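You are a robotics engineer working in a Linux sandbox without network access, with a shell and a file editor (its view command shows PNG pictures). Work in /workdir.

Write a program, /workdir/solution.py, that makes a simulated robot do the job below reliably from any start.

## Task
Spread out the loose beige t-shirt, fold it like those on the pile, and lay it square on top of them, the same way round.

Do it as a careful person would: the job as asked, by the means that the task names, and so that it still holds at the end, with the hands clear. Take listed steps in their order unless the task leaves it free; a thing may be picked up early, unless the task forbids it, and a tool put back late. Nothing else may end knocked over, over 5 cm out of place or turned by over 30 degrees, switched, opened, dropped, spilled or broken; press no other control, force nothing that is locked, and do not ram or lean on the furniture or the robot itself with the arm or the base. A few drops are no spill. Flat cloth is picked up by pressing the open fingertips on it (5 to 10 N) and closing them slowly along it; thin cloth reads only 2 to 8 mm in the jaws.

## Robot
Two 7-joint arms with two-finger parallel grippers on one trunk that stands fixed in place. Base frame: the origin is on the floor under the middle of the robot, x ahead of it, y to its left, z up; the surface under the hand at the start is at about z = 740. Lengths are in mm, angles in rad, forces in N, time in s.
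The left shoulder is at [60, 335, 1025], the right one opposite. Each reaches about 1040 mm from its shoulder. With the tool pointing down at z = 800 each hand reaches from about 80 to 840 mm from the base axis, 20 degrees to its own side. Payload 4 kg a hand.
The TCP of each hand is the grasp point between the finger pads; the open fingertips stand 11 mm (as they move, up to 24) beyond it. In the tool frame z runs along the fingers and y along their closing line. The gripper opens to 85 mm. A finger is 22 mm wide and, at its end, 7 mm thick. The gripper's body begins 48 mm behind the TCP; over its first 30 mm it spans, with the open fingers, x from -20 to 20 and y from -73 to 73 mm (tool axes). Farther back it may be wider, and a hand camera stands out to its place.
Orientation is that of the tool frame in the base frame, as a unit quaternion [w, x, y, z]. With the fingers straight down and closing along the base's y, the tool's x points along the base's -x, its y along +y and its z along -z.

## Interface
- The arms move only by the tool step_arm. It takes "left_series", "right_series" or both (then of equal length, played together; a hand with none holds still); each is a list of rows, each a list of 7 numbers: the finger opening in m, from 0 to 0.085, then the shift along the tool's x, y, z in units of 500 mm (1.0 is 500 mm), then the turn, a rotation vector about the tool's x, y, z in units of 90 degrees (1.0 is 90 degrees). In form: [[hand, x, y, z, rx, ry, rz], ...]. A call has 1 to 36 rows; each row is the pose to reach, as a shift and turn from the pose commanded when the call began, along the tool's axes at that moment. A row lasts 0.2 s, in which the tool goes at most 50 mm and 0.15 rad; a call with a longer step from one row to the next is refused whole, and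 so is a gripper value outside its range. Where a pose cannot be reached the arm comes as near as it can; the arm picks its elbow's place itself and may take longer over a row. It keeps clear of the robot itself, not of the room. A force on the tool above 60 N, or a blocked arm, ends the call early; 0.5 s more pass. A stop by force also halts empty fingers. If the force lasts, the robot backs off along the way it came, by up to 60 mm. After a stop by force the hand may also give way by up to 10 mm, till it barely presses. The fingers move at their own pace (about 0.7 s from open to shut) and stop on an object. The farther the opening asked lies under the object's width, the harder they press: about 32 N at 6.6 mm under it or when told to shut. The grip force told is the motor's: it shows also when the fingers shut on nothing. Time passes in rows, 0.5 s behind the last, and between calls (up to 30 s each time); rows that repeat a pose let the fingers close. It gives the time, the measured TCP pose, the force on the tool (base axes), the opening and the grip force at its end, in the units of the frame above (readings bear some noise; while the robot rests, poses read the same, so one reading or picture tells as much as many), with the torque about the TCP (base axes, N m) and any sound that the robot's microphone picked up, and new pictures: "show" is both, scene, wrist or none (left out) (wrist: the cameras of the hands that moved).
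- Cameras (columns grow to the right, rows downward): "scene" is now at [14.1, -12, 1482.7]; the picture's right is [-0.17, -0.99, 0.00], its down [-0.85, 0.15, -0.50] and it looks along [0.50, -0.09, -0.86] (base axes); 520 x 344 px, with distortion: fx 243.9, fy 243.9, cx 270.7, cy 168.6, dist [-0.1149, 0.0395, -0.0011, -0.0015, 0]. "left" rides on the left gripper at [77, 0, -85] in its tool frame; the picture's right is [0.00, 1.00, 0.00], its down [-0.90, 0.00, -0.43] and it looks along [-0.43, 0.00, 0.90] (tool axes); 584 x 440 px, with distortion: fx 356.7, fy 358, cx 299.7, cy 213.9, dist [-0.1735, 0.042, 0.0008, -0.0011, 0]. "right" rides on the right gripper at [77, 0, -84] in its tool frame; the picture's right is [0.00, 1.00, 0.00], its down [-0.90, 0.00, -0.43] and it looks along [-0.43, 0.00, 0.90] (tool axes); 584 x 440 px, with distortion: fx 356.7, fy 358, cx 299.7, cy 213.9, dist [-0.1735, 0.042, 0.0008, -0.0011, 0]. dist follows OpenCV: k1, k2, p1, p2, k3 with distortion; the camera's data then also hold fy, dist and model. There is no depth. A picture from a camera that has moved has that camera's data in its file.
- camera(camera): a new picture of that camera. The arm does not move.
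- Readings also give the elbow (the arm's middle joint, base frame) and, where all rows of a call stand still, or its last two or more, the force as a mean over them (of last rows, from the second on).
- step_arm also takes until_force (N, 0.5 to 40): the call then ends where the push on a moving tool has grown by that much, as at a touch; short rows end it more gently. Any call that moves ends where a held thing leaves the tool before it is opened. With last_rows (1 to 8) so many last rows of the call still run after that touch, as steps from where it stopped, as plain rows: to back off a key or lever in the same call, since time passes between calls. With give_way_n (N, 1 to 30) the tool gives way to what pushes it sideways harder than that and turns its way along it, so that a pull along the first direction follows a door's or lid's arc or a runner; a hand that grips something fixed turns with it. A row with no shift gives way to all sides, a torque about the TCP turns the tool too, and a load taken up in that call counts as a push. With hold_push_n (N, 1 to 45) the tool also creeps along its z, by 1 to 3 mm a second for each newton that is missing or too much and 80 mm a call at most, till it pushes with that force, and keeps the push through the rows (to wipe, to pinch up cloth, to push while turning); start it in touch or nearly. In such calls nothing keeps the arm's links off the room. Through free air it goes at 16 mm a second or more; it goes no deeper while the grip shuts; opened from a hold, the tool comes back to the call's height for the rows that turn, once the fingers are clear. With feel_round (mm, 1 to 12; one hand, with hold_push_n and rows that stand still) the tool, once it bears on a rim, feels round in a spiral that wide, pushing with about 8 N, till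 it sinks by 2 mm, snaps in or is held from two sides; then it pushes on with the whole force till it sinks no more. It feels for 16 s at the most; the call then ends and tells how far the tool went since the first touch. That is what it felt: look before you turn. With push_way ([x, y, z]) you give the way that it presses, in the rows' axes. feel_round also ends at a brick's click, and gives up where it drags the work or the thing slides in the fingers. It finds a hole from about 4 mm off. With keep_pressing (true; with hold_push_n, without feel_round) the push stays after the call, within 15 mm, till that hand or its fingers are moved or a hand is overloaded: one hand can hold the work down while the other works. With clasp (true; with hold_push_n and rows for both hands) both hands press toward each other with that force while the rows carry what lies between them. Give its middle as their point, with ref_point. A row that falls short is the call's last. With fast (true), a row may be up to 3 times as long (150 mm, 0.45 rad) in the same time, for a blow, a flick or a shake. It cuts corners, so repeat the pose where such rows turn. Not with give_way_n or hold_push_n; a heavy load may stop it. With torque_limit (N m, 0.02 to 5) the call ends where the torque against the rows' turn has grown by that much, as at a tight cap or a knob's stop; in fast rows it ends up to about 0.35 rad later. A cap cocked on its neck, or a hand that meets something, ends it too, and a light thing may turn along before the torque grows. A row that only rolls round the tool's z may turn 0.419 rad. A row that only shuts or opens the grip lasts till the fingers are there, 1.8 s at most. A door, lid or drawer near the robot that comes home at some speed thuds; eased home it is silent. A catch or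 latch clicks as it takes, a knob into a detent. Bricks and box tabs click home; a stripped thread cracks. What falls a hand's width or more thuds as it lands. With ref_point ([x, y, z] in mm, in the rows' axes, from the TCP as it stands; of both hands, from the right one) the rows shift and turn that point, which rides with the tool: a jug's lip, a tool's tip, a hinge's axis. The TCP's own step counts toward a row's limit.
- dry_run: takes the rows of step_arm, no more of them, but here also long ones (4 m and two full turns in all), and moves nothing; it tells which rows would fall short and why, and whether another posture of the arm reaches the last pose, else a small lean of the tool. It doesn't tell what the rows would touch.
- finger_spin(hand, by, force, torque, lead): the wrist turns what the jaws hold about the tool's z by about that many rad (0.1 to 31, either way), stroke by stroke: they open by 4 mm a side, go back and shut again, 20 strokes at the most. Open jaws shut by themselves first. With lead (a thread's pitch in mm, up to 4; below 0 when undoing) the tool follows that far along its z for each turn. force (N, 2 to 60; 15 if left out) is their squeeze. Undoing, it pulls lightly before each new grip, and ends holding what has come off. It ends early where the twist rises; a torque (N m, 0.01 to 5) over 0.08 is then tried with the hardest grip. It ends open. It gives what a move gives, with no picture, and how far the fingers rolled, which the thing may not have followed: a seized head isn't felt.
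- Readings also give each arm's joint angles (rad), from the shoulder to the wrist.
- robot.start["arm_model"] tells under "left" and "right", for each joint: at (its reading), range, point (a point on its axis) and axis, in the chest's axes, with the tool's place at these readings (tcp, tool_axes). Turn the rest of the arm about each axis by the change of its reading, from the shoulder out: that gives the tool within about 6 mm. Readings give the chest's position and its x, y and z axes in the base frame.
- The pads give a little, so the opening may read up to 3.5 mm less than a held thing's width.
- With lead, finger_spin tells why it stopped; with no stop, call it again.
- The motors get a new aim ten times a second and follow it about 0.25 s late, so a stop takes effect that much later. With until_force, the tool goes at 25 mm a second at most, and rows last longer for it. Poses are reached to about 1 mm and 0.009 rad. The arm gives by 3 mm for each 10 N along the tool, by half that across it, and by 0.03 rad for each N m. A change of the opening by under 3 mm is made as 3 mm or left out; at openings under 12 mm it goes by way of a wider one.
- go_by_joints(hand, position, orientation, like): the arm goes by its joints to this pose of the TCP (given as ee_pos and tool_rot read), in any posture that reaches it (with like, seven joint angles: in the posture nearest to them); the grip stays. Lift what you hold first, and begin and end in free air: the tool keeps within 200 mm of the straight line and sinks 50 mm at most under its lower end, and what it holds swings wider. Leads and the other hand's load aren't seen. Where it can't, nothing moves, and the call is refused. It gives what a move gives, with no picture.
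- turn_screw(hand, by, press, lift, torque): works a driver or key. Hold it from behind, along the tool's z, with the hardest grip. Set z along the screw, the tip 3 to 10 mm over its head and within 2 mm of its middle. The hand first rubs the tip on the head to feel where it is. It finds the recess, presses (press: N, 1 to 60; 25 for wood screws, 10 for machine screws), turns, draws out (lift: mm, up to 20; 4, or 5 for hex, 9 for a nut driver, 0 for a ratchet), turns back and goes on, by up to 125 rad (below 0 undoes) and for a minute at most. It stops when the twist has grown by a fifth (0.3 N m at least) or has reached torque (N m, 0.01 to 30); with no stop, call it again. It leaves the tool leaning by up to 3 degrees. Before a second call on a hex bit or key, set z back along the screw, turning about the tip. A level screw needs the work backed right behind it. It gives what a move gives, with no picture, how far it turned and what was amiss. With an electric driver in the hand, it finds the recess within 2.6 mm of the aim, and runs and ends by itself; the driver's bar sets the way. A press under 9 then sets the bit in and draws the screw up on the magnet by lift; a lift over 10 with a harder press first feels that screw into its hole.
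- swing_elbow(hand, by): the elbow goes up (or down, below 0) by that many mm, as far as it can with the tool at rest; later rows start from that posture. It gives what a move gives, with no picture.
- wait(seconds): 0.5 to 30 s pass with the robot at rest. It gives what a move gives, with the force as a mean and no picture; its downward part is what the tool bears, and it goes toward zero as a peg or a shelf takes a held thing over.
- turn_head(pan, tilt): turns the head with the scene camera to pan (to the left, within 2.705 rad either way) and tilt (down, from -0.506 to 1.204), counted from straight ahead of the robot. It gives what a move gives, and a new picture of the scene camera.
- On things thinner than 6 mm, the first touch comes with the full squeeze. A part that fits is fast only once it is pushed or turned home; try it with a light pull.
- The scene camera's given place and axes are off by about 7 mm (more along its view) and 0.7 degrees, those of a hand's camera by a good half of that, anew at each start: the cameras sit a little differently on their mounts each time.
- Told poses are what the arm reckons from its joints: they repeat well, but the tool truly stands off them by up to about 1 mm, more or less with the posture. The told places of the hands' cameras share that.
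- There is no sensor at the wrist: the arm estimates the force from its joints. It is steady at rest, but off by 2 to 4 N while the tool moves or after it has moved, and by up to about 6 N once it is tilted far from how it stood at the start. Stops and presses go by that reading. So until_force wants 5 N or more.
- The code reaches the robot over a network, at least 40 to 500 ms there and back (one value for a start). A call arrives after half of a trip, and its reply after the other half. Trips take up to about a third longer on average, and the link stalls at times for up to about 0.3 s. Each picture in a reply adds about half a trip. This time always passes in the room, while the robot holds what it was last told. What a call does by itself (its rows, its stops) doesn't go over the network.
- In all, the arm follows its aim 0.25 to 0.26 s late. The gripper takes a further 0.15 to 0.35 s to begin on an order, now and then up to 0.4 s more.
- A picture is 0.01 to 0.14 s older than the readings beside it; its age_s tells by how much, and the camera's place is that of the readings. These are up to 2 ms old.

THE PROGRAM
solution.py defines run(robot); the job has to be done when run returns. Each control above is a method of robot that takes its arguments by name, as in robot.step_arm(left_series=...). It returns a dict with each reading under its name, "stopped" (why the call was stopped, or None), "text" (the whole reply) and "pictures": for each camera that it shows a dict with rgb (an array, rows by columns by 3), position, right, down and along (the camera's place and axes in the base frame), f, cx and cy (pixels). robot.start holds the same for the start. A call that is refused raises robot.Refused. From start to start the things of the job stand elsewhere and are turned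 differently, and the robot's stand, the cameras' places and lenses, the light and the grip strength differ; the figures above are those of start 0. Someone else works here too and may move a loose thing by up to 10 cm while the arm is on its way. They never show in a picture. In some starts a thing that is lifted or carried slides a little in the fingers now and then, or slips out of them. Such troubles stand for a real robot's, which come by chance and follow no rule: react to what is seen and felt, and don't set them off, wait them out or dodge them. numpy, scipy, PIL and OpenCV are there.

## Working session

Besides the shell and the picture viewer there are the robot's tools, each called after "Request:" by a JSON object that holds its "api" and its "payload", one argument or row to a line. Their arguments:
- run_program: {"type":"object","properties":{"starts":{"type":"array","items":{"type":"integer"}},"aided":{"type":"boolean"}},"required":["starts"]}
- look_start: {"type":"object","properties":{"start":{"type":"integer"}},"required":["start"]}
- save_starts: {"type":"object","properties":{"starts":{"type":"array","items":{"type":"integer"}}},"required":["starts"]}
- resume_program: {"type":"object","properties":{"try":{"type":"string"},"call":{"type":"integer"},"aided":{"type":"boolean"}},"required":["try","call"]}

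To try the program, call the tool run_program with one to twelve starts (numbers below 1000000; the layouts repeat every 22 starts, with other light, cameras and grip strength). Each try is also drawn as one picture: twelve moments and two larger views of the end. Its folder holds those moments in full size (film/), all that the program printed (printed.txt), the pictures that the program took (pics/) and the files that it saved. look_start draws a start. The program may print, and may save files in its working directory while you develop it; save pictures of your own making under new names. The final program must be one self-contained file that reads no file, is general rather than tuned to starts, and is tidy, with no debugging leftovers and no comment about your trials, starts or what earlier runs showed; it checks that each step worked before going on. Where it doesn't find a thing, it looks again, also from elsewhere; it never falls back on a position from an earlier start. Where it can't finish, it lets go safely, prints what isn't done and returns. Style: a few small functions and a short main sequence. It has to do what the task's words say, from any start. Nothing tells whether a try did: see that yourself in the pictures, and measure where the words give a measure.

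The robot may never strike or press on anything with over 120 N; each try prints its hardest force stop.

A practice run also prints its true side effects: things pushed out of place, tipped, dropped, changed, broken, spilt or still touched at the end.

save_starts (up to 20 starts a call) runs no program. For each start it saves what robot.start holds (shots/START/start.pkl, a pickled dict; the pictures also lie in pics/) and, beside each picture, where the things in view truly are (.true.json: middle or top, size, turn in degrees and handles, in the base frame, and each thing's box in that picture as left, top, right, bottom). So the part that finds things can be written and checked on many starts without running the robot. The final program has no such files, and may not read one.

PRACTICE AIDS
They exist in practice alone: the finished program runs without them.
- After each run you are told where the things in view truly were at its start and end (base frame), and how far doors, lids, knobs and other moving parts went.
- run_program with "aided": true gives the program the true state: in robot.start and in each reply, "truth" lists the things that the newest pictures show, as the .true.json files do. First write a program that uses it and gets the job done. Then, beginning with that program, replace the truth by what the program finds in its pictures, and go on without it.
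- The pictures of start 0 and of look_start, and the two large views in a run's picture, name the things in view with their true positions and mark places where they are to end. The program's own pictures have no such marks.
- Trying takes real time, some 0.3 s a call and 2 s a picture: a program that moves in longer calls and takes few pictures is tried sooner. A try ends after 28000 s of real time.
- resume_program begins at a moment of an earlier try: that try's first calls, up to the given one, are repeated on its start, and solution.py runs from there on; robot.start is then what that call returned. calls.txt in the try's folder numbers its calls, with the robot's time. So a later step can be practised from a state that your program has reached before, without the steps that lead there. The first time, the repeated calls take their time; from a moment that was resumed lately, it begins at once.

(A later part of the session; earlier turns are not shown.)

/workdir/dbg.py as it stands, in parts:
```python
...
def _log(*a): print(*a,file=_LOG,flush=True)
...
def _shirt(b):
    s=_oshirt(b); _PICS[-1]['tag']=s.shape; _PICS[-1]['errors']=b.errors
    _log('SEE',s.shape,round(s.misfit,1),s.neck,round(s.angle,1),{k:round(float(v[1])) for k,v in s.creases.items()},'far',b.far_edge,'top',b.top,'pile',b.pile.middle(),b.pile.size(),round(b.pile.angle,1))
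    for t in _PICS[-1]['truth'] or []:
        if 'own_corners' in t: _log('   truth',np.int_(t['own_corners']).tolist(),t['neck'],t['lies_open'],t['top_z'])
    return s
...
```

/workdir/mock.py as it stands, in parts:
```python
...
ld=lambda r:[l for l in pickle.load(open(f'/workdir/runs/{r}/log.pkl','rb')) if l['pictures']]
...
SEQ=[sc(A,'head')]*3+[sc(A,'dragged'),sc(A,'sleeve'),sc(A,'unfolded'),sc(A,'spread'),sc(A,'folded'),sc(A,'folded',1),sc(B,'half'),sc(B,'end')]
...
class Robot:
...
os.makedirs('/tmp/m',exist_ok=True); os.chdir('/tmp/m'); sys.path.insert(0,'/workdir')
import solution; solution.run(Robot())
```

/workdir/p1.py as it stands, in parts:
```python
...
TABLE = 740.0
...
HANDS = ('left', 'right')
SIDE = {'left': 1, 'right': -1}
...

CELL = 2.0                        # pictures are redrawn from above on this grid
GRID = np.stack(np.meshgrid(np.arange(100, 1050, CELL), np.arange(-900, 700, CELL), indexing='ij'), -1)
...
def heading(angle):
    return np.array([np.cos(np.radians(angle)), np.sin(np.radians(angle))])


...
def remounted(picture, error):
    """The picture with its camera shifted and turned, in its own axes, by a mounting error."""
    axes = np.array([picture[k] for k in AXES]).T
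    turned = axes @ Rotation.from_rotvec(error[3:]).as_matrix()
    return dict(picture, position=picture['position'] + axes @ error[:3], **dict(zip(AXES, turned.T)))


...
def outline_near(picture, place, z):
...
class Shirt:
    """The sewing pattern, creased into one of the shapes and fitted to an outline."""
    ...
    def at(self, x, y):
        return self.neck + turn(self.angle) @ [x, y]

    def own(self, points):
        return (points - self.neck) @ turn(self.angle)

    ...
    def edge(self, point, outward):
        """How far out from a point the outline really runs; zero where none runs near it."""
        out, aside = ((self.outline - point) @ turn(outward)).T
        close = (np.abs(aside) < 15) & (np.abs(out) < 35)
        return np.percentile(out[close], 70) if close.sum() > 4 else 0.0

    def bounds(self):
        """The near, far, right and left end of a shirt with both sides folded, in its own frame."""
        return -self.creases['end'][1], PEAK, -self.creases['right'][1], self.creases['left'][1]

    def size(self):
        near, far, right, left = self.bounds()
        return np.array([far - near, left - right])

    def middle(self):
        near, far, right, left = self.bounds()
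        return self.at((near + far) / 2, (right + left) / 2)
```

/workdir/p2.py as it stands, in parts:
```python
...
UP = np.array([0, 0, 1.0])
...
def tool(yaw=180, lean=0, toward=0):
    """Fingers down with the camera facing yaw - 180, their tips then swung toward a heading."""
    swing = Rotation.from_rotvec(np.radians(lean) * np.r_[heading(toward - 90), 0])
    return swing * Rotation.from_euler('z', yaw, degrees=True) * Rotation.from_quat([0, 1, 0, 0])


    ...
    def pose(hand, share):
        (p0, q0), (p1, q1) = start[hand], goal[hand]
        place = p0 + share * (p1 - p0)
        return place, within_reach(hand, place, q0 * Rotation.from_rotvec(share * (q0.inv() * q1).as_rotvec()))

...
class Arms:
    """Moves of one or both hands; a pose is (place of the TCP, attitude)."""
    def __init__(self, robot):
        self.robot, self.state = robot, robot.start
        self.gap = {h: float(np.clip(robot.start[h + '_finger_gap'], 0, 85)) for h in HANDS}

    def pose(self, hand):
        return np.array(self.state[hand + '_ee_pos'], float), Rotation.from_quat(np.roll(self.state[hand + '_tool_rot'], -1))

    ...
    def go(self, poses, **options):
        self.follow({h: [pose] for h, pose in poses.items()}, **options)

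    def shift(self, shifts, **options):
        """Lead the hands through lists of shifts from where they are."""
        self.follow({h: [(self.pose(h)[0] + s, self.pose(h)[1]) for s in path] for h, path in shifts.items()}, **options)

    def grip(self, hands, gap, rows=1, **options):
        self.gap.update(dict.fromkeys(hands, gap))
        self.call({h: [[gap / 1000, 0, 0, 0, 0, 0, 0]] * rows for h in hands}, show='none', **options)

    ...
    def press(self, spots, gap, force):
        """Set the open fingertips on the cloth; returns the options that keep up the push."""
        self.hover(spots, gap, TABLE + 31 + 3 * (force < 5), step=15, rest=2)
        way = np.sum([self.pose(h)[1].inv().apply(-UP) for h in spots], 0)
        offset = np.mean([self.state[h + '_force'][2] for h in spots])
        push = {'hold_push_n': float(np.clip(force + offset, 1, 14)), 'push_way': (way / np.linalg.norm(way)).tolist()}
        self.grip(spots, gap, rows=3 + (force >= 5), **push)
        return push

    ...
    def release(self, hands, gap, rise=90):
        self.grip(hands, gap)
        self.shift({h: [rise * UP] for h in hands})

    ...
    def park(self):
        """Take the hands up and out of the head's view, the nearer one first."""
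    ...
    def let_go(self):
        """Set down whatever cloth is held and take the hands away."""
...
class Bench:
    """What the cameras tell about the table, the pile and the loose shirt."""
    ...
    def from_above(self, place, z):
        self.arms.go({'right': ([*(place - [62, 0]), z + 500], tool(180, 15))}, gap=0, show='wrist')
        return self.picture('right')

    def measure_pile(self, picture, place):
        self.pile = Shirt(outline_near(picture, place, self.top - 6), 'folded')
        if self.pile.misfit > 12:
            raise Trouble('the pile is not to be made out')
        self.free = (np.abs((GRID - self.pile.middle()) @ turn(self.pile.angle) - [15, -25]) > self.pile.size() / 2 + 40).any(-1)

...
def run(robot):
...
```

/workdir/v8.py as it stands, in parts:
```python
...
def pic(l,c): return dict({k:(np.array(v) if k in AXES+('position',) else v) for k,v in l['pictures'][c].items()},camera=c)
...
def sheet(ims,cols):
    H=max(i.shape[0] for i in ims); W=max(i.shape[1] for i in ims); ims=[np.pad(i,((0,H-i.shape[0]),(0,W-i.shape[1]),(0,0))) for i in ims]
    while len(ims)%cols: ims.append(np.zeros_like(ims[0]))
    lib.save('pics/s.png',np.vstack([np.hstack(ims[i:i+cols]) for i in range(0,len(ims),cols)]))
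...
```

View /workdir/pics/s.png

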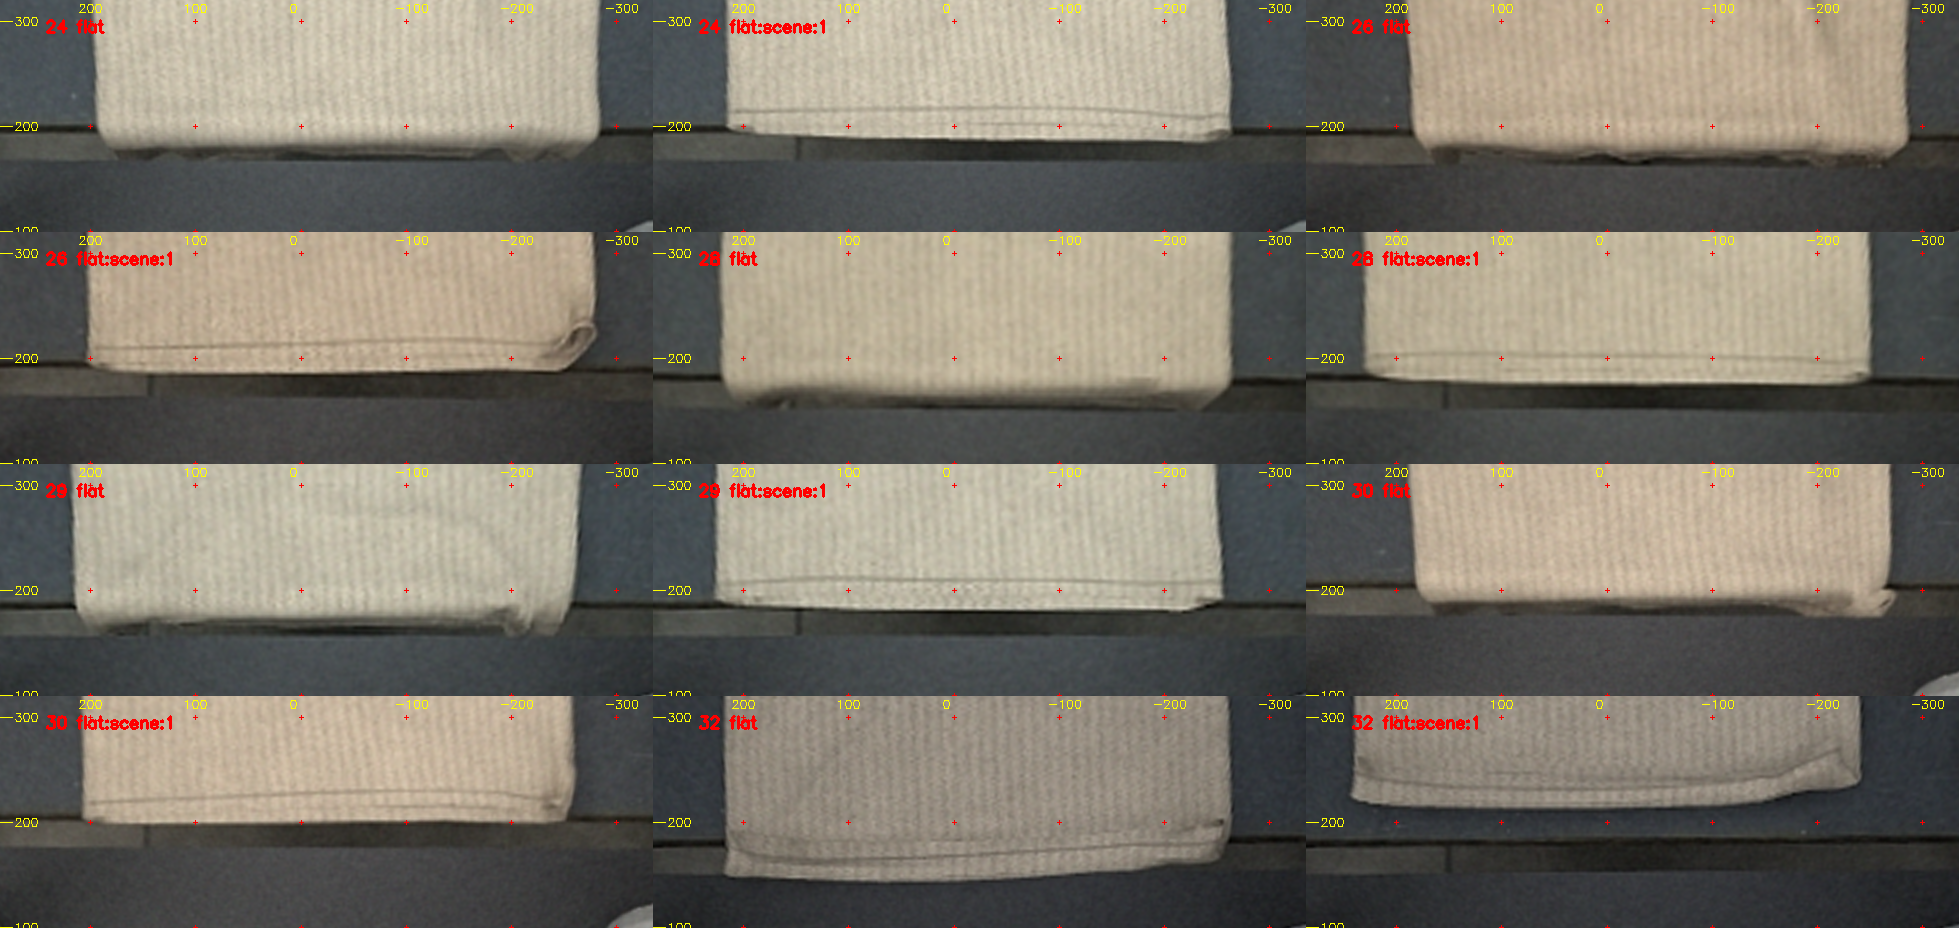

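```bash
cd /workdir && python - <<'E'
import pickle,glob
for r in sorted(glob.glob('runs/016_*'))[:7]:
    L=pickle.load(open(r+'/log.pkl','rb')); o=[]
    for l in L:
        for t in l.get('truth') or []:
            if t['name']=='beige t-shirt': o.append(f"{l['tag']}:{int(t['neck'][0])},{int(t['neck'][1])}")
    o=[x for i,x in enumerate(o) if i==0 or x.split(':')[1]!=o[i-1].split(':')[1]]
    print(r[-7:],*o[:7])
E
grep -E "turn_down_hem( t=|.release|.free_left_corner.(shift|pinch.grip))" runs/022_start32/log.txt runs/022_start24/log.txt | cut -c10-220 | sed 's/ J\[[^]]*\]//g; s/ real=[0-9]*//'; grep -n "^\[10[0-9]\]\|SEE fold" runs/022_start24/log.txt | cut -c1-80; sed -n 103,107p runs/022_start24/calls.txt
```

```text
_start0 joints:656,-93 drag:870,-108 flip:878,-121 peel:877,-121 unfold:819,-147 drag:879,-117 pinch:881,-100
_start1 joints:643,45 drag:820,43 flip:829,29 grip:829,30 pinch:829,29 shift:828,31 over:829,31
start10 joints:644,-24 drag:818,-6 flip:826,-15 shift:827,-15 unfold:801,-24 grip:800,-21 drag:842,-13
start11 joints:655,-145 drag:869,-109 flip:880,-128 grip:880,-127 pinch:880,-128 shift:880,-127 unfold:868,-127
_start2 joints:658,11 drag:817,-6 flip:828,-25 unfold:801,-44 drag:837,-20 pinch:837,-2 fold:835,0
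_start3 joints:691,-23 drag:866,-8 flip:875,-20 :876,-21 peel:875,-21 unfold:848,-30 drag:883,-18
_start4 joints:701,-38 press:701,-39 drag:819,-13 away:820,-13 flip:830,-32 shift:830,-31 unfold:819,-37
start32/log.txt:[41] turn_down_hem.free_left_corner.shift t=107.2 l:[357, 234, 782] F[2, -2, 2] g2.7 r:[732, -70, 851] F[2, 0, -3] g3.7 
start32/log.txt:[48] turn_down_hem.free_left_corner.pinch.grip t=118.2 l:[502, 279, 766] F[-2, 0, 8] g2.7 r:[732, -70, 851] F[2, 0, -1] g3.7 
start32/log.txt:[54] turn_down_hem.free_left_corner.pinch.grip t=128.2 l:[502, 269, 766] F[0, 0, 11] g3.7 r:[732, -70, 851] F[1, -2, -1] g3.7 
start32/log.txt:[55] turn_down_hem t=134.2 l:[171, 183, 775] F[2, -2, 3] g3.7 r:[187, -268, 780] F[5, 2, 0] g3.7 
start32/log.txt:[56] turn_down_hem.release.grip t=135.9 l:[171, 184, 775] F[0, 0, 2] g49.6 r:[187, -269, 780] F[5, -2, -1] g49.6 
start32/log.txt:[57] turn_down_hem.release.shift t=137.0 l:[171, 185, 855] F[0, 1, 1] g49.6 r:[188, -269, 860] F[1, -2, 2] g49.6 
start32/log.txt:[58] turn_down_hem t=139.9 l:[450, 400, 1049] F[-1, 0, 0] g49.6 r:[451, -399, 1049] F[2, -1, -1] g49.6 
start24/log.txt:[41] turn_down_hem.free_left_corner.shift t=102.2 l:[351, 232, 785] F[2, 0, 0] g3.2 r:[724, -73, 851] F[0, 0, -2] g3.6 
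start24/log.txt:[48] turn_down_hem.free_left_corner.pinch.grip t=112.9 l:[488, 286, 766] F[-1, -1, 7] g3.6 r:[724, -72, 851] F[1, -1, -2] g3.6 
start24/log.txt:[49] turn_down_hem t=118.9 l:[173, 183, 776] F[1, 0, -1] g3.6 r:[180, -270, 781] F[0, -1, -2] g3.2 
start24/log.txt:[50] turn_down_hem.release.grip t=120.7 l:[173, 183, 776] F[1, 1, 0] g50.0 r:[180, -270, 781] F[0, -3, -2] g50.0 
start24/log.txt:[51] turn_down_hem.release.shift t=122.1 l:[174, 183, 857] F[0, 1, -1] g50.0 r:[181, -269, 861] F[-2, -4, -2] g50.0 
start24/log.txt:[52] turn_down_hem t=125.6 l:[449, 400, 1050] F[1, 2, -1] g50.0 r:[450, -400, 1049] F[0, -1, -2] g50.0 
106:[100] fold_in_half.release.shift t=258.9 real=12 l:[319, 100, 866] F[1, 1, 1
107:[101] shirt.cloth_patches.park t=263.3 real=3 l:[319, 100, 866] F[1, 2, -1] 
108:[102] shirt.cloth_patches.park.unfurl t=265.8 real=2 l:[319, 100, 866] F[1, 
109:[103] shirt.cloth_patches.park t=269.6 real=3 l:[559, 481, 1120] F[0, 2, 0] 
110:[104] shirt.cloth_patches.park.unfurl t=271.4 real=3 l:[560, 480, 1120] F[0,
111:[105] shirt.cloth_patches t=272.6 real=2 l:[560, 480, 1120] F[0, 1, 0] g30.4
112:SEE folded 4.9 [647.  -11.8] -0.2 {'left': 145, 'right': 145, 'end': 341} fa
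113:[106] lay_on_pile.from_above t=276.0 real=4 l:[560, 480, 1120] F[0, 2, 1] g3
114:[107] lay_on_pile.from_above t=279.9 real=4 l:[560, 480, 1120] F[0, 2, 0] g3
115:[108] lay_on_pile.approach.hover t=284.3 real=5 l:[552, 128, 816] F[0, 3, 0]
116:[109] lay_on_pile.pinch.press.hover t=286.1 real=13 l:[554, 127, 771] F[1, 2
103 269.6 s step_arm
104 271.4 s go_by_joints
105 272.6 s turn_head
106 276.0 s step_arm
107 279.9 s step_arm
```

```bash
cd /workdir && for k in 23 24 31; do grep -B1 "SEE folded" runs/022_start$k/log.txt | head -1 | cut -c1-50; done; cat > x1.py <<'E'

# ---- experiment on the last grasp
def restore(robot, arms, runs):
    import glob
    bench=Bench(robot,arms)
    for r in glob.glob(f'/workdir/runs/{runs}_*'):
        for l in _pk.load(open(r+'/log.pkl','rb')):
            if 'errors' in l and l['t']==robot.start['t'] and np.abs(l['pictures']['scene']['rgb'].astype(int)-robot.start['pictures']['scene']['rgb']).mean()<8:
                bench.errors=l['errors']; line=[x for x in open(r+'/log.txt') if x.startswith('SEE')][0]
                w=line.replace('[',' ').replace(']',' ').split(); bench.far_edge=float(w[w.index('far')+1]); bench.top=float(w[w.index('top')+1])
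                p=np.array([float(w[w.index('pile')+i]) for i in (1,2)])
                bench.measure_pile(bench.from_above(p,bench.top),p)
                return bench,int(r.split('start')[-1])
def tr(arms):
    for t in arms.state.get('truth') or []:
        if 'own_corners' in t: return np.int_(t['own_corners']).tolist(),np.int_(t['neck']).tolist()
def trial(arms,bench,shirt,name):
    near,far,right,left=shirt.bounds(); spots={}; roll,gap,start,push_in,force={'A':(12,58,17,0,7),'B':(25,50,20,15,5),'C':(0,50,-30,0,10)}[name]
    for h,y in (('left',left),('right',right)):
        out=shirt.angle+90*SIDE[h]; e=shirt.at(-80,y); e=e+shirt.edge(e,out)*heading(out)
        q=tool(180+shirt.angle+90*SIDE[h]*(name=='C'),roll,out+180)
        if name=='C': spots[h]=(np.r_[e+start*heading(out),TABLE+42],q)
        else:
            tip=q.apply([0,0,21]); o=q.apply([0,gap/2,0]); o=o*np.sign(o[:2]@heading(out))
            spots[h]=(np.r_[e+start*heading(out),TABLE+9+7*np.sin(np.radians(roll))]-tip-o,q)
    arms.go({h:(p+45*UP,q) for h,(p,q) in spots.items()},gap=gap)
    arms.go(spots,step=15,rest=2)
    way=np.sum([arms.pose(h)[1].inv().apply(-UP) for h in spots],0); off=np.mean([arms.state[h+'_force'][2] for h in spots])
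    push={'hold_push_n':float(np.clip(force+off,1,14)),'push_way':(way/np.linalg.norm(way)).tolist()}
    arms.grip(HANDS,gap,rows=5,**push)
    if push_in: arms.shift({h:[[*(-push_in*heading(shirt.angle+90*SIDE[h])),0]] for h in HANDS},step=5,**push)
    arms.grip(HANDS,0,**push)
    arms.shift({h:[[-5,0,30],[-25,0,100]] for h in HANDS},step=28,show='both')
    _log('TRIAL',name,[arms.state[h+'_finger_gap'] for h in HANDS],tr(arms)); _PICS[-1]['tag']='lift'
    arms.shift({h:[[20,0,-70],[25,0,-92]] for h in HANDS},step=28)
    arms.release(HANDS,30)
def _main(robot):
    arms=Arms(robot); bench,k=restore(robot,arms,'022'); _log('START',k,_tm.ctime())
    place=bench.shirt().middle()
    for name in {24:'ABC',23:'BCA',31:'CAB'}[k]+'E':
        shirt=Shirt(outline_near(bench.from_above(place,TABLE+20),place,TABLE+17),'folded'); _PICS[-1]['tag']='look'; _log('LOOK',tr(arms))
        if name!='E':
            try: trial(arms,bench,shirt,name)
            except Trouble as e: _log('TROUBLE',e); arms.let_go()
            arms.park()
    _log('END',_tm.ctime())
E
cat p1.py p2.py dbg.py x1.py > solution.py; cat > chk.py <<'E'
# dry check of an experiment with the mock robot
import re,sys,pickle,numpy as np
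src=open('/workdir/mock.py').read().replace("import solution; solution.run(Robot())","")
exec(src)
import solution
r,n=sys.argv[1],int(sys.argv[2]); l=[l for l in ld(r) if l['n']==n][0]; SEQ[:]=[l['pictures']['scene']]
rb=Robot(); rb.i=0; rb.t=l['t']; rb.p={'left':np.array([560,480,1120.]),'right':np.array([560,-480,1120.])}; rb.q={h:solution.tool() for h in rb.p}; rb.start=rb.o(['scene']); solution.run(rb)
print(''.join(x for x in open('/tmp/m/log.txt') if x[0]!='[' )[-1500:])
E
python chk.py 022_start24 105; grep trial /tmp/m/log.txt | head -22 | cut -c1-150| sed 's/ J\[[^]]*\]//g; s/ F\[[^]]*\]//g'
```

```text
[111] shirt.cloth_patches t=303.1 real=2 l:[560, 4
[105] shirt.cloth_patches t=272.6 real=2 l:[560, 4
[111] shirt.cloth_patches t=280.9 real=1 l:[560, 4
START 24 Thu Dec 24 18:12:24 2026
SEE folded 4.9 [647.  -11.8] -0.2 {'left': 145, 'right': 145, 'end': 341} far 898.0 top 768.0 pile [ 429.3 -500.5] [359.2 300.8] -0.5
LOOK None
TRIAL A [4, 4] None
LOOK None
TRIAL B [4, 4] None
LOOK None
TRIAL C [4, 4] None
LOOK None
END Thu Dec 24 18:12:25 2026

[6] trial t=282.2 real=0 l:[576, 127, 822] g58.0 r:[576, -161, 822] g58.0 
[7] trial t=284.0 real=0 l:[576, 127, 777] g58.0 r:[576, -161, 777] g58.0 
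[8] trial.grip t=285.6 real=0 l:[576, 127, 777] g58.0 r:[576, -161, 777] g58.0 
[9] trial.grip t=286.4 real=0 l:[576, 127, 777] g4 r:[576, -161, 777] g4 
[10] trial.shift t=288.0 real=0 l:[551, 127, 877] g4 r:[551, -161, 877] g4 
[11] trial.shift t=289.4 real=0 l:[576, 127, 785] g4 r:[576, -161, 785] g4 
[12] trial.release.grip t=290.2 real=0 l:[576, 127, 785] g30.0 r:[576, -161, 785] g30.0 
[13] trial.release.shift t=291.2 real=0 l:[576, 127, 875] g30.0 r:[576, -161, 875] g30.0 
[19] trial t=302.4 real=0 l:[576, 140, 827] g50.0 r:[576, -174, 827] g50.0 
[20] trial t=304.0 real=0 l:[576, 140, 782] g50.0 r:[576, -174, 782] g50.0 
[21] trial.grip t=305.6 real=0 l:[576, 140, 782] g50.0 r:[576, -174, 782] g50.0 
[22] trial.shift t=307.0 real=0 l:[576, 125, 782] g50.0 r:[576, -159, 782] g50.0 
[23] trial.grip t=307.8 real=0 l:[576, 125, 782] g4 r:[576, -159, 782] g4 
[24] trial.shift t=309.4 real=0 l:[551, 125, 882] g4 r:[551, -159, 882] g4 
[25] trial.shift t=310.8 real=0 l:[576, 125, 790] g4 r:[576, -159, 790] g4 
[26] trial.release.grip t=311.6 real=0 l:[576, 125, 790] g30.0 r:[576, -159, 790] g30.0 
[27] trial.release.shift t=312.6 real=0 l:[576, 125, 880] g30.0 r:[576, -159, 880] g30.0 
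[33] trial t=324.0 real=0 l:[576, 104, 827] g50.0 r:[576, -138, 827] g50.0 
[34] trial t=325.6 real=0 l:[576, 104, 782] g50.0 r:[576, -138, 782] g50.0 
[35] trial.grip t=327.2 real=0 l:[576, 104, 782] g50.0 r:[576, -138, 782] g50.0 
[36] trial.grip t=328.0 real=0 l:[576, 104, 782] g4 r:[576, -138, 782] g4 
[37] trial.shift t=329.6 real=0 l:[551, 104, 882] g4 r:[551, -138, 882] g4 
```

Request:
{"api": "resume_program", "payload": {
  "try": "022_start24",
  "call": 105,
  "aided": true
}}

```text
start 24: the program ran to its end; ended at 382 s after 45 calls; force stops 0; side effects: none; picture: runs/023_start24/film.png
truly, at the start (base frame, mm): beige t-shirt middle [466.0, 31.0, 745.0], its own corners (two of the hem, then the upper outer ends) [[445.0, 365.0, 748.0], [722.0, -47.0, 742.0], [449.0, -135.0, 752.0], [491.0, 358.0, 741.0]], the middle of its top edge [658.0, 11.0, 742.0], 54% lying open
truly, at the end (base frame, mm): beige t-shirt middle [484.0, -12.0, 754.0], its own corners (two of the hem, then the upper outer ends) [[608.0, 62.0, 742.0], [612.0, -83.0, 750.0], [581.0, 6.0, 748.0], [559.0, -23.0, 745.0]], the middle of its top edge [585.0, -18.0, 754.0], 25% lying open; blue laundry tote middle [695.0, 550.0, 782.0], turned 0.0 degrees
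```

Request:
{"api": "resume_program", "payload": {
  "try": "022_start31",
  "call": 111,
  "aided": true
}}

```text
start 31: the program ran to its end; ended at 382 s after 45 calls; force stops 0; side effects: none; picture: runs/024_start31/film.png
truly, at the start (base frame, mm): beige t-shirt middle [461.0, 156.0, 745.0], its own corners (two of the hem, then the upper outer ends) [[478.0, 490.0, 748.0], [707.0, 50.0, 742.0], [426.0, -7.0, 752.0], [523.0, 478.0, 741.0]], the middle of its top edge [650.0, 114.0, 742.0], 54% lying open; folded beige t-shirt middle [419.0, -394.0, 769.0], turned -89.0 degrees; folded beige t-shirt middle [436.0, -389.0, 749.0], turned -91.0 degrees; blue laundry tote middle [695.0, 650.0, 782.0], turned 0.0 degrees
truly, at the end (base frame, mm): beige t-shirt middle [491.0, 17.0, 756.0], its own corners (two of the hem, then the upper outer ends) [[614.0, 98.0, 751.0], [603.0, -44.0, 746.0], [566.0, 60.0, 751.0], [564.0, -10.0, 756.0]], the middle of its top edge [593.0, 16.0, 742.0], 25% lying open; blue laundry tote middle [695.0, 650.0, 782.0], turned 0.0 degrees
```

```bash
cd /workdir; for r in 023_start24 024_start31; do grep -E "^(START|END|TRIAL|LOOK|TROUBLE|CRASH)|trial.grip" runs/$r/log.txt | sed 's/ J\[[^]]*\]//g; s/ real=[0-9]*//' | cut -c1-170; done; cat > v14.py <<'E'
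import sys
from v8 import *
ims=[]
for r in sys.argv[1:]:
    r=glob.glob(f'runs/{int(r):03d}_*')[0]
    for l in pickle.load(open(r+'/log.pkl','rb')):
        if l['tag']=='look': ims.append(cv2.resize(l['pictures']['right']['rgb'][20:330,160:440],None,fx=1,fy=1))
        if l['tag']=='lift': ims.append(cv2.resize(l['pictures']['scene']['rgb'][85:240,200:340],None,fx=2,fy=2))
sheet(ims,7)
E
python v14.py 23 24
```

```text
START 24 Thu Dec 24 18:26:12 2026
LOOK ([[604, 69, 746], [598, -58, 751], [560, 45, 765], [527, -59, 754]], [646, -11, 742])
[8] trial.grip t=293.4 l:[562, 130, 769] F[1, 2, 1] g58.4 r:[569, -150, 766] F[-1, -2, 5] g58.4 
[9] trial.grip t=295.5 l:[562, 127, 771] F[0, -2, 8] g3.6 r:[570, -143, 772] F[0, 5, 9] g5.6 
TRIAL A [3.2, 5.2] ([[582, 78, 787], [576, -83, 801], [548, 46, 816], [525, -56, 798]], [609, -15, 818])
LOOK ([[603, 72, 742], [601, -75, 747], [568, 48, 754], [536, -55, 747]], [640, -11, 742])
[21] trial.grip t=324.1 l:[554, 140, 777] F[0, 2, 2] g50.4 r:[564, -171, 775] F[0, -1, 0] g50.4 
[23] trial.grip t=331.3 l:[555, 122, 770] F[1, 3, 5] g4.4 r:[564, -149, 770] F[0, 0, 6] g6.8 
TRIAL B [4.4, 6.4] ([[582, 73, 801], [580, -86, 808], [549, 44, 827], [530, -54, 805]], [610, -13, 792])
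LOOK ([[604, 67, 742], [606, -83, 747], [573, 45, 753], [542, -53, 747]], [629, -11, 743])
[35] trial.grip t=355.7 l:[553, 101, 771] F[0, 3, 6] g50.4 r:[557, -143, 770] F[0, 1, 8] g50.0 
[36] trial.grip t=361.4 l:[554, 100, 772] F[-2, 2, 12] g3.6 r:[558, -142, 773] F[-1, 1, 9] g6.8 
TRIAL C [3.2, 6.0] ([[607, 62, 743], [603, -82, 750], [578, 5, 747], [559, -22, 745]], [569, -22, 755])
LOOK ([[608, 62, 742], [612, -83, 750], [581, 6, 748], [559, -23, 745]], [585, -18, 754])
END Thu Dec 24 18:32:34 2026
START 31 Thu Dec 24 18:45:38 2026
LOOK ([[591, 76, 750], [599, -48, 745], [552, 76, 758], [551, -15, 765]], [642, 22, 742])
[8] trial.grip t=298.8 l:[552, 130, 772] F[0, 0, 6] g50.4 r:[563, -105, 770] F[0, -2, 8] g50.8 
[9] trial.grip t=302.3 l:[554, 130, 774] F[-1, 0, 14] g14.4 r:[567, -105, 773] F[3, -1, 10] g4.3 
TRIAL C [10.8, 4.0] ([[550, 77, 819], [588, -19, 759], [524, 67, 842], [538, -17, 821]], [574, 19, 778])
LOOK ([[588, 76, 753], [598, -22, 743], [554, 73, 773], [557, -17, 770]], [583, 13, 742])
[21] trial.grip t=329.2 l:[531, 146, 766] F[-1, -1, 1] g58.0 r:[534, -112, 766] F[0, -1, 4] g58.7 
[22] trial.grip t=331.0 l:[532, 144, 771] F[-1, -4, 8] g6.8 r:[535, -108, 770] F[1, 5, 8] g6.8 
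TRIAL A [6.1, 5.0] ([[570, 96, 788], [573, -51, 775], [549, 59, 795], [544, -13, 803]], [577, 14, 764])
LOOK ([[601, 90, 754], [591, -46, 744], [564, 61, 755], [560, -10, 762]], [585, 15, 742])
[34] trial.grip t=358.1 l:[540, 163, 776] F[1, -1, 2] g50.0 r:[542, -123, 772] F[0, 0, 1] g50.0 
[36] trial.grip t=362.9 l:[541, 145, 770] F[-2, 0, 6] g7.2 r:[542, -105, 768] F[0, -2, 5] g7.2 
TRIAL B [6.8, 6.8] ([[574, 106, 807], [576, -53, 798], [547, 59, 816], [544, -12, 818]], [584, 18, 781])
LOOK ([[614, 98, 751], [603, -44, 746], [566, 60, 751], [564, -10, 756]], [593, 16, 742])
END Thu Dec 24 18:50:34 2026
```

View /workdir/pics/s.png

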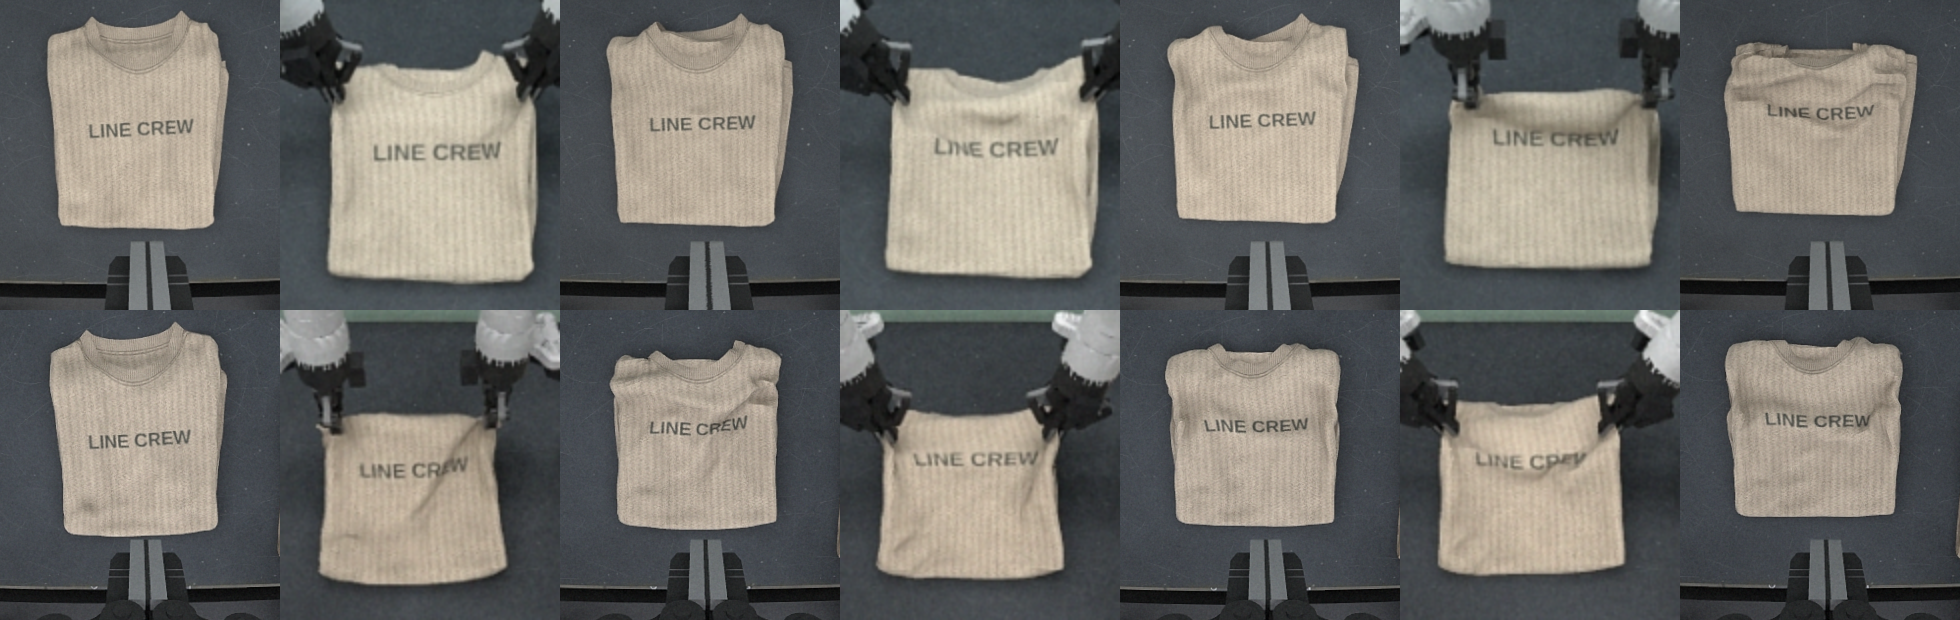

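```bash
cd /workdir && python - <<'E'
from v8 import *
for r in ('023_start24','024_start31'):
    L=pickle.load(open(f'runs/{r}/log.pkl','rb')); E=[l for l in L if 'errors' in l][0]['errors']
    l=[l for l in L if l['tag']=='look'][0]
    for t in l['truth']: print({k:v for k,v in t.items() if 'box' not in k})
    p=remounted(pic(l,'right'),E['right'])
    for z in (750,757):
        s=Shirt(outline_near(p,np.array([480,0]),z),'folded'); print(z,s.neck,s.angle,s.size(),s.middle(),s.creases,np.ptp(s.own(s.outline),axis=0))
print(L[0]['truth'])
E
```

```text
{'name': 'beige t-shirt', 'centre': [472.0, -8.0, 753.0], 'corners': [[312.0, 124.0, 758.0], [316.0, -142.0, 760.0], [651.0, -124.0, 760.0], [633.0, 131.0, 753.0]], 'top_z': 776.0, 'own_corners': [[604.0, 69.0, 746.0], [598.0, -58.0, 751.0], [560.0, 45.0, 765.0], [527.0, -59.0, 754.0]], 'lies_open': 0.29, 'neck': [646.0, -11.0, 742.0]}
{'name': 'blue laundry tote', 'centre': [695.0, 550.0, 782.0], 'size': [300.0, 230.0, 85.0], 'yaw': 0.0, 'tilt': 0, 'foot_top_z': [740.0, 825.0]}
750 [647.3  -9.6] 1.2674943580982552 [356.2 287.1] [490.1  -7.7] {'left': array([ 90. , 148.9]), 'right': array([-90.1, 138.2]), 'end': array([180. , 335.2])} [369.  304.4]
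757 [645.6  -9.4] 1.321072480933824 [351.9 284. ] [490.5  -7.9] {'left': array([ 90., 147.]), 'right': array([-90.1, 137. ]), 'end': array([180. , 330.9])} [365.  300.4]
{'name': 'beige t-shirt', 'centre': [471.0, 13.0, 754.0], 'corners': [[312.0, 139.0, 750.0], [318.0, -128.0, 752.0], [639.0, -118.0, 749.0], [618.0, 160.0, 752.0]], 'top_z': 784.0, 'own_corners': [[591.0, 76.0, 750.0], [599.0, -48.0, 745.0], [552.0, 76.0, 758.0], [551.0, -15.0, 765.0]], 'lies_open': 0.29, 'neck': [642.0, 22.0, 742.0]}
{'name': 'blue laundry tote', 'centre': [695.0, 650.0, 782.0], 'size': [300.0, 230.0, 85.0], 'yaw': 0.0, 'tilt': 0, 'foot_top_z': [740.0, 825.0]}
750 [638.9  22. ] 2.423701279871146 [354.8 282.2] [482.7  13.5] {'left': array([ 90. , 139.1]), 'right': array([-90.1, 143.1]), 'end': array([180. , 333.8])} [361.7 302.7]
757 [637.1  21.4] 2.518458952030878 [351.1 278.8] [482.7  13.5] {'left': array([ 90. , 138.3]), 'right': array([-90.1, 140.5]), 'end': array([180. , 330.1])} [357.8 298.9]
[{'name': 'beige t-shirt', 'centre': [471.0, 13.0, 754.0], 'corners': [[312.0, 139.0, 750.0], [318.0, -128.0, 752.0], [639.0, -118.0, 749.0], [618.0, 160.0, 752.0]], 'top_z': 784.0, 'own_corners': [[591.0, 76.0, 750.0], [599.0, -48.0, 745.0], [552.0, 76.0, 758.0], [551.0, -15.0, 765.0]], 'lies_open': 0.29, 'neck': [642.0, 22.0, 742.0]}, {'name': 'blue laundry tote', 'centre': [695.0, 650.0, 782.0], 'size': [300.0, 230.0, 85.0], 'yaw': 0.0, 'tilt': 0, 'foot_top_z': [740.0, 825.0]}]
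```

```bash
cd /workdir && (sed -n '/^\[20\]/,/^\[27\]/p' runs/023_start24/log.txt; sed -n '/^\[33\]/,/^\[37\]/p' runs/024_start31/log.txt) | sed 's/ real=[0-9]*//' | cut -c1-190; python - <<'E'
from v8 import *
ims=[]
for r in ('023_start24','024_start31'):
    for l in pickle.load(open(f'runs/{r}/log.pkl','rb')):
        if l['tag']=='lift' and l['n'] in (10,24,23,37) and len(ims)<10: ims+=[cv2.resize(l['pictures'][h]['rgb'],None,fx=.7,fy=.7) for h in HANDS]; print(r,l['n'])
sheet(ims,4)
E
```

```text
[20] trial t=322.4 l:[554, 142, 782] F[1, 2, 0] g50.4 J[-0.0, -0.3, -0.4, 0.2] r:[564, -173, 781] F[0, 0, 1] g50.4 J[-0.1, -0.3, -0.3, 0.2] 
[21] trial.grip t=324.1 l:[554, 140, 777] F[0, 2, 2] g50.4 J[-0.0, -0.3, -0.4, 0.2] r:[564, -171, 775] F[0, -1, 0] g50.4 J[-0.1, -0.3, -0.3, 0.2] 
[22] trial.shift t=325.6 l:[554, 124, 773] F[1, 2, 0] g50.4 J[-0.0, -0.3, -0.4, 0.2] r:[564, -154, 773] F[0, -2, 0] g50.4 J[-0.1, -0.3, -0.3, 0.2] 
[23] trial.grip t=331.3 l:[555, 122, 770] F[1, 3, 5] g4.4 J[-0.0, -0.3, -0.4, 0.2] r:[564, -149, 770] F[0, 0, 6] g6.8 J[-0.1, -0.3, -0.3, 0.2] 
[24] trial.shift t=332.9 l:[529, 121, 868] F[1, 1, 1] g4.4 J[0.0, -0.2, -0.4, 0.1] r:[539, -151, 866] F[0, 1, -2] g6.4 J[-0.1, -0.3, -0.3, 0.1] 
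TRIAL B [4.4, 6.4] ([[582, 73, 801], [580, -86, 808], [549, 44, 827], [530, -54, 805]], [610, -13, 792])
[25] trial.shift t=334.7 l:[555, 121, 776] F[2, 1, 2] g4.4 J[-0.0, -0.3, -0.4, 0.2] r:[564, -150, 775] F[0, -1, 0] g6.4 J[-0.1, -0.3, -0.3, 0.2] 
[26] trial.release.grip t=336.2 l:[555, 121, 776] F[2, 1, 1] g30.4 J[-0.0, -0.3, -0.4, 0.2] r:[564, -150, 775] F[1, -1, 0] g30.4 J[-0.1, -0.3, -0.3, 0.2] 
[27] trial.release.shift t=337.3 l:[555, 122, 868] F[2, 0, 0] g30.4 J[0.0, -0.2, -0.4, 0.1] r:[563, -150, 865] F[2, 0, -1] g30.4 J[-0.1, -0.3, -0.3, 0.1] 
[33] trial t=356.5 l:[540, 166, 781] F[0, 0, 1] g50.0 J[-0.1, -0.3, -0.4, 0.3] r:[542, -128, 782] F[-1, 0, 0] g50.0 J[-0.1, -0.4, -0.3, 0.1] 
[34] trial.grip t=358.1 l:[540, 163, 776] F[1, -1, 2] g50.0 J[-0.1, -0.3, -0.4, 0.3] r:[542, -123, 772] F[0, 0, 1] g50.0 J[-0.1, -0.4, -0.3, 0.1] 
[35] trial.shift t=359.5 l:[540, 147, 774] F[0, 0, 1] g50.0 J[-0.1, -0.3, -0.4, 0.2] r:[542, -109, 772] F[-1, -1, 3] g50.4 J[-0.0, -0.4, -0.3, 0.1] 
[36] trial.grip t=362.9 l:[541, 145, 770] F[-2, 0, 6] g7.2 J[-0.1, -0.3, -0.4, 0.3] r:[542, -105, 768] F[0, -2, 5] g7.2 J[-0.0, -0.4, -0.3, 0.1] 
[37] trial.shift t=364.5 l:[515, 145, 867] F[1, -2, -2] g6.8 J[-0.0, -0.2, -0.4, 0.2] r:[517, -106, 866] F[0, 1, -1] g6.8 J[-0.0, -0.4, -0.3, -0.0] 
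023_start24 10
023_start24 24
023_start24 37
024_start31 10
024_start31 23
```

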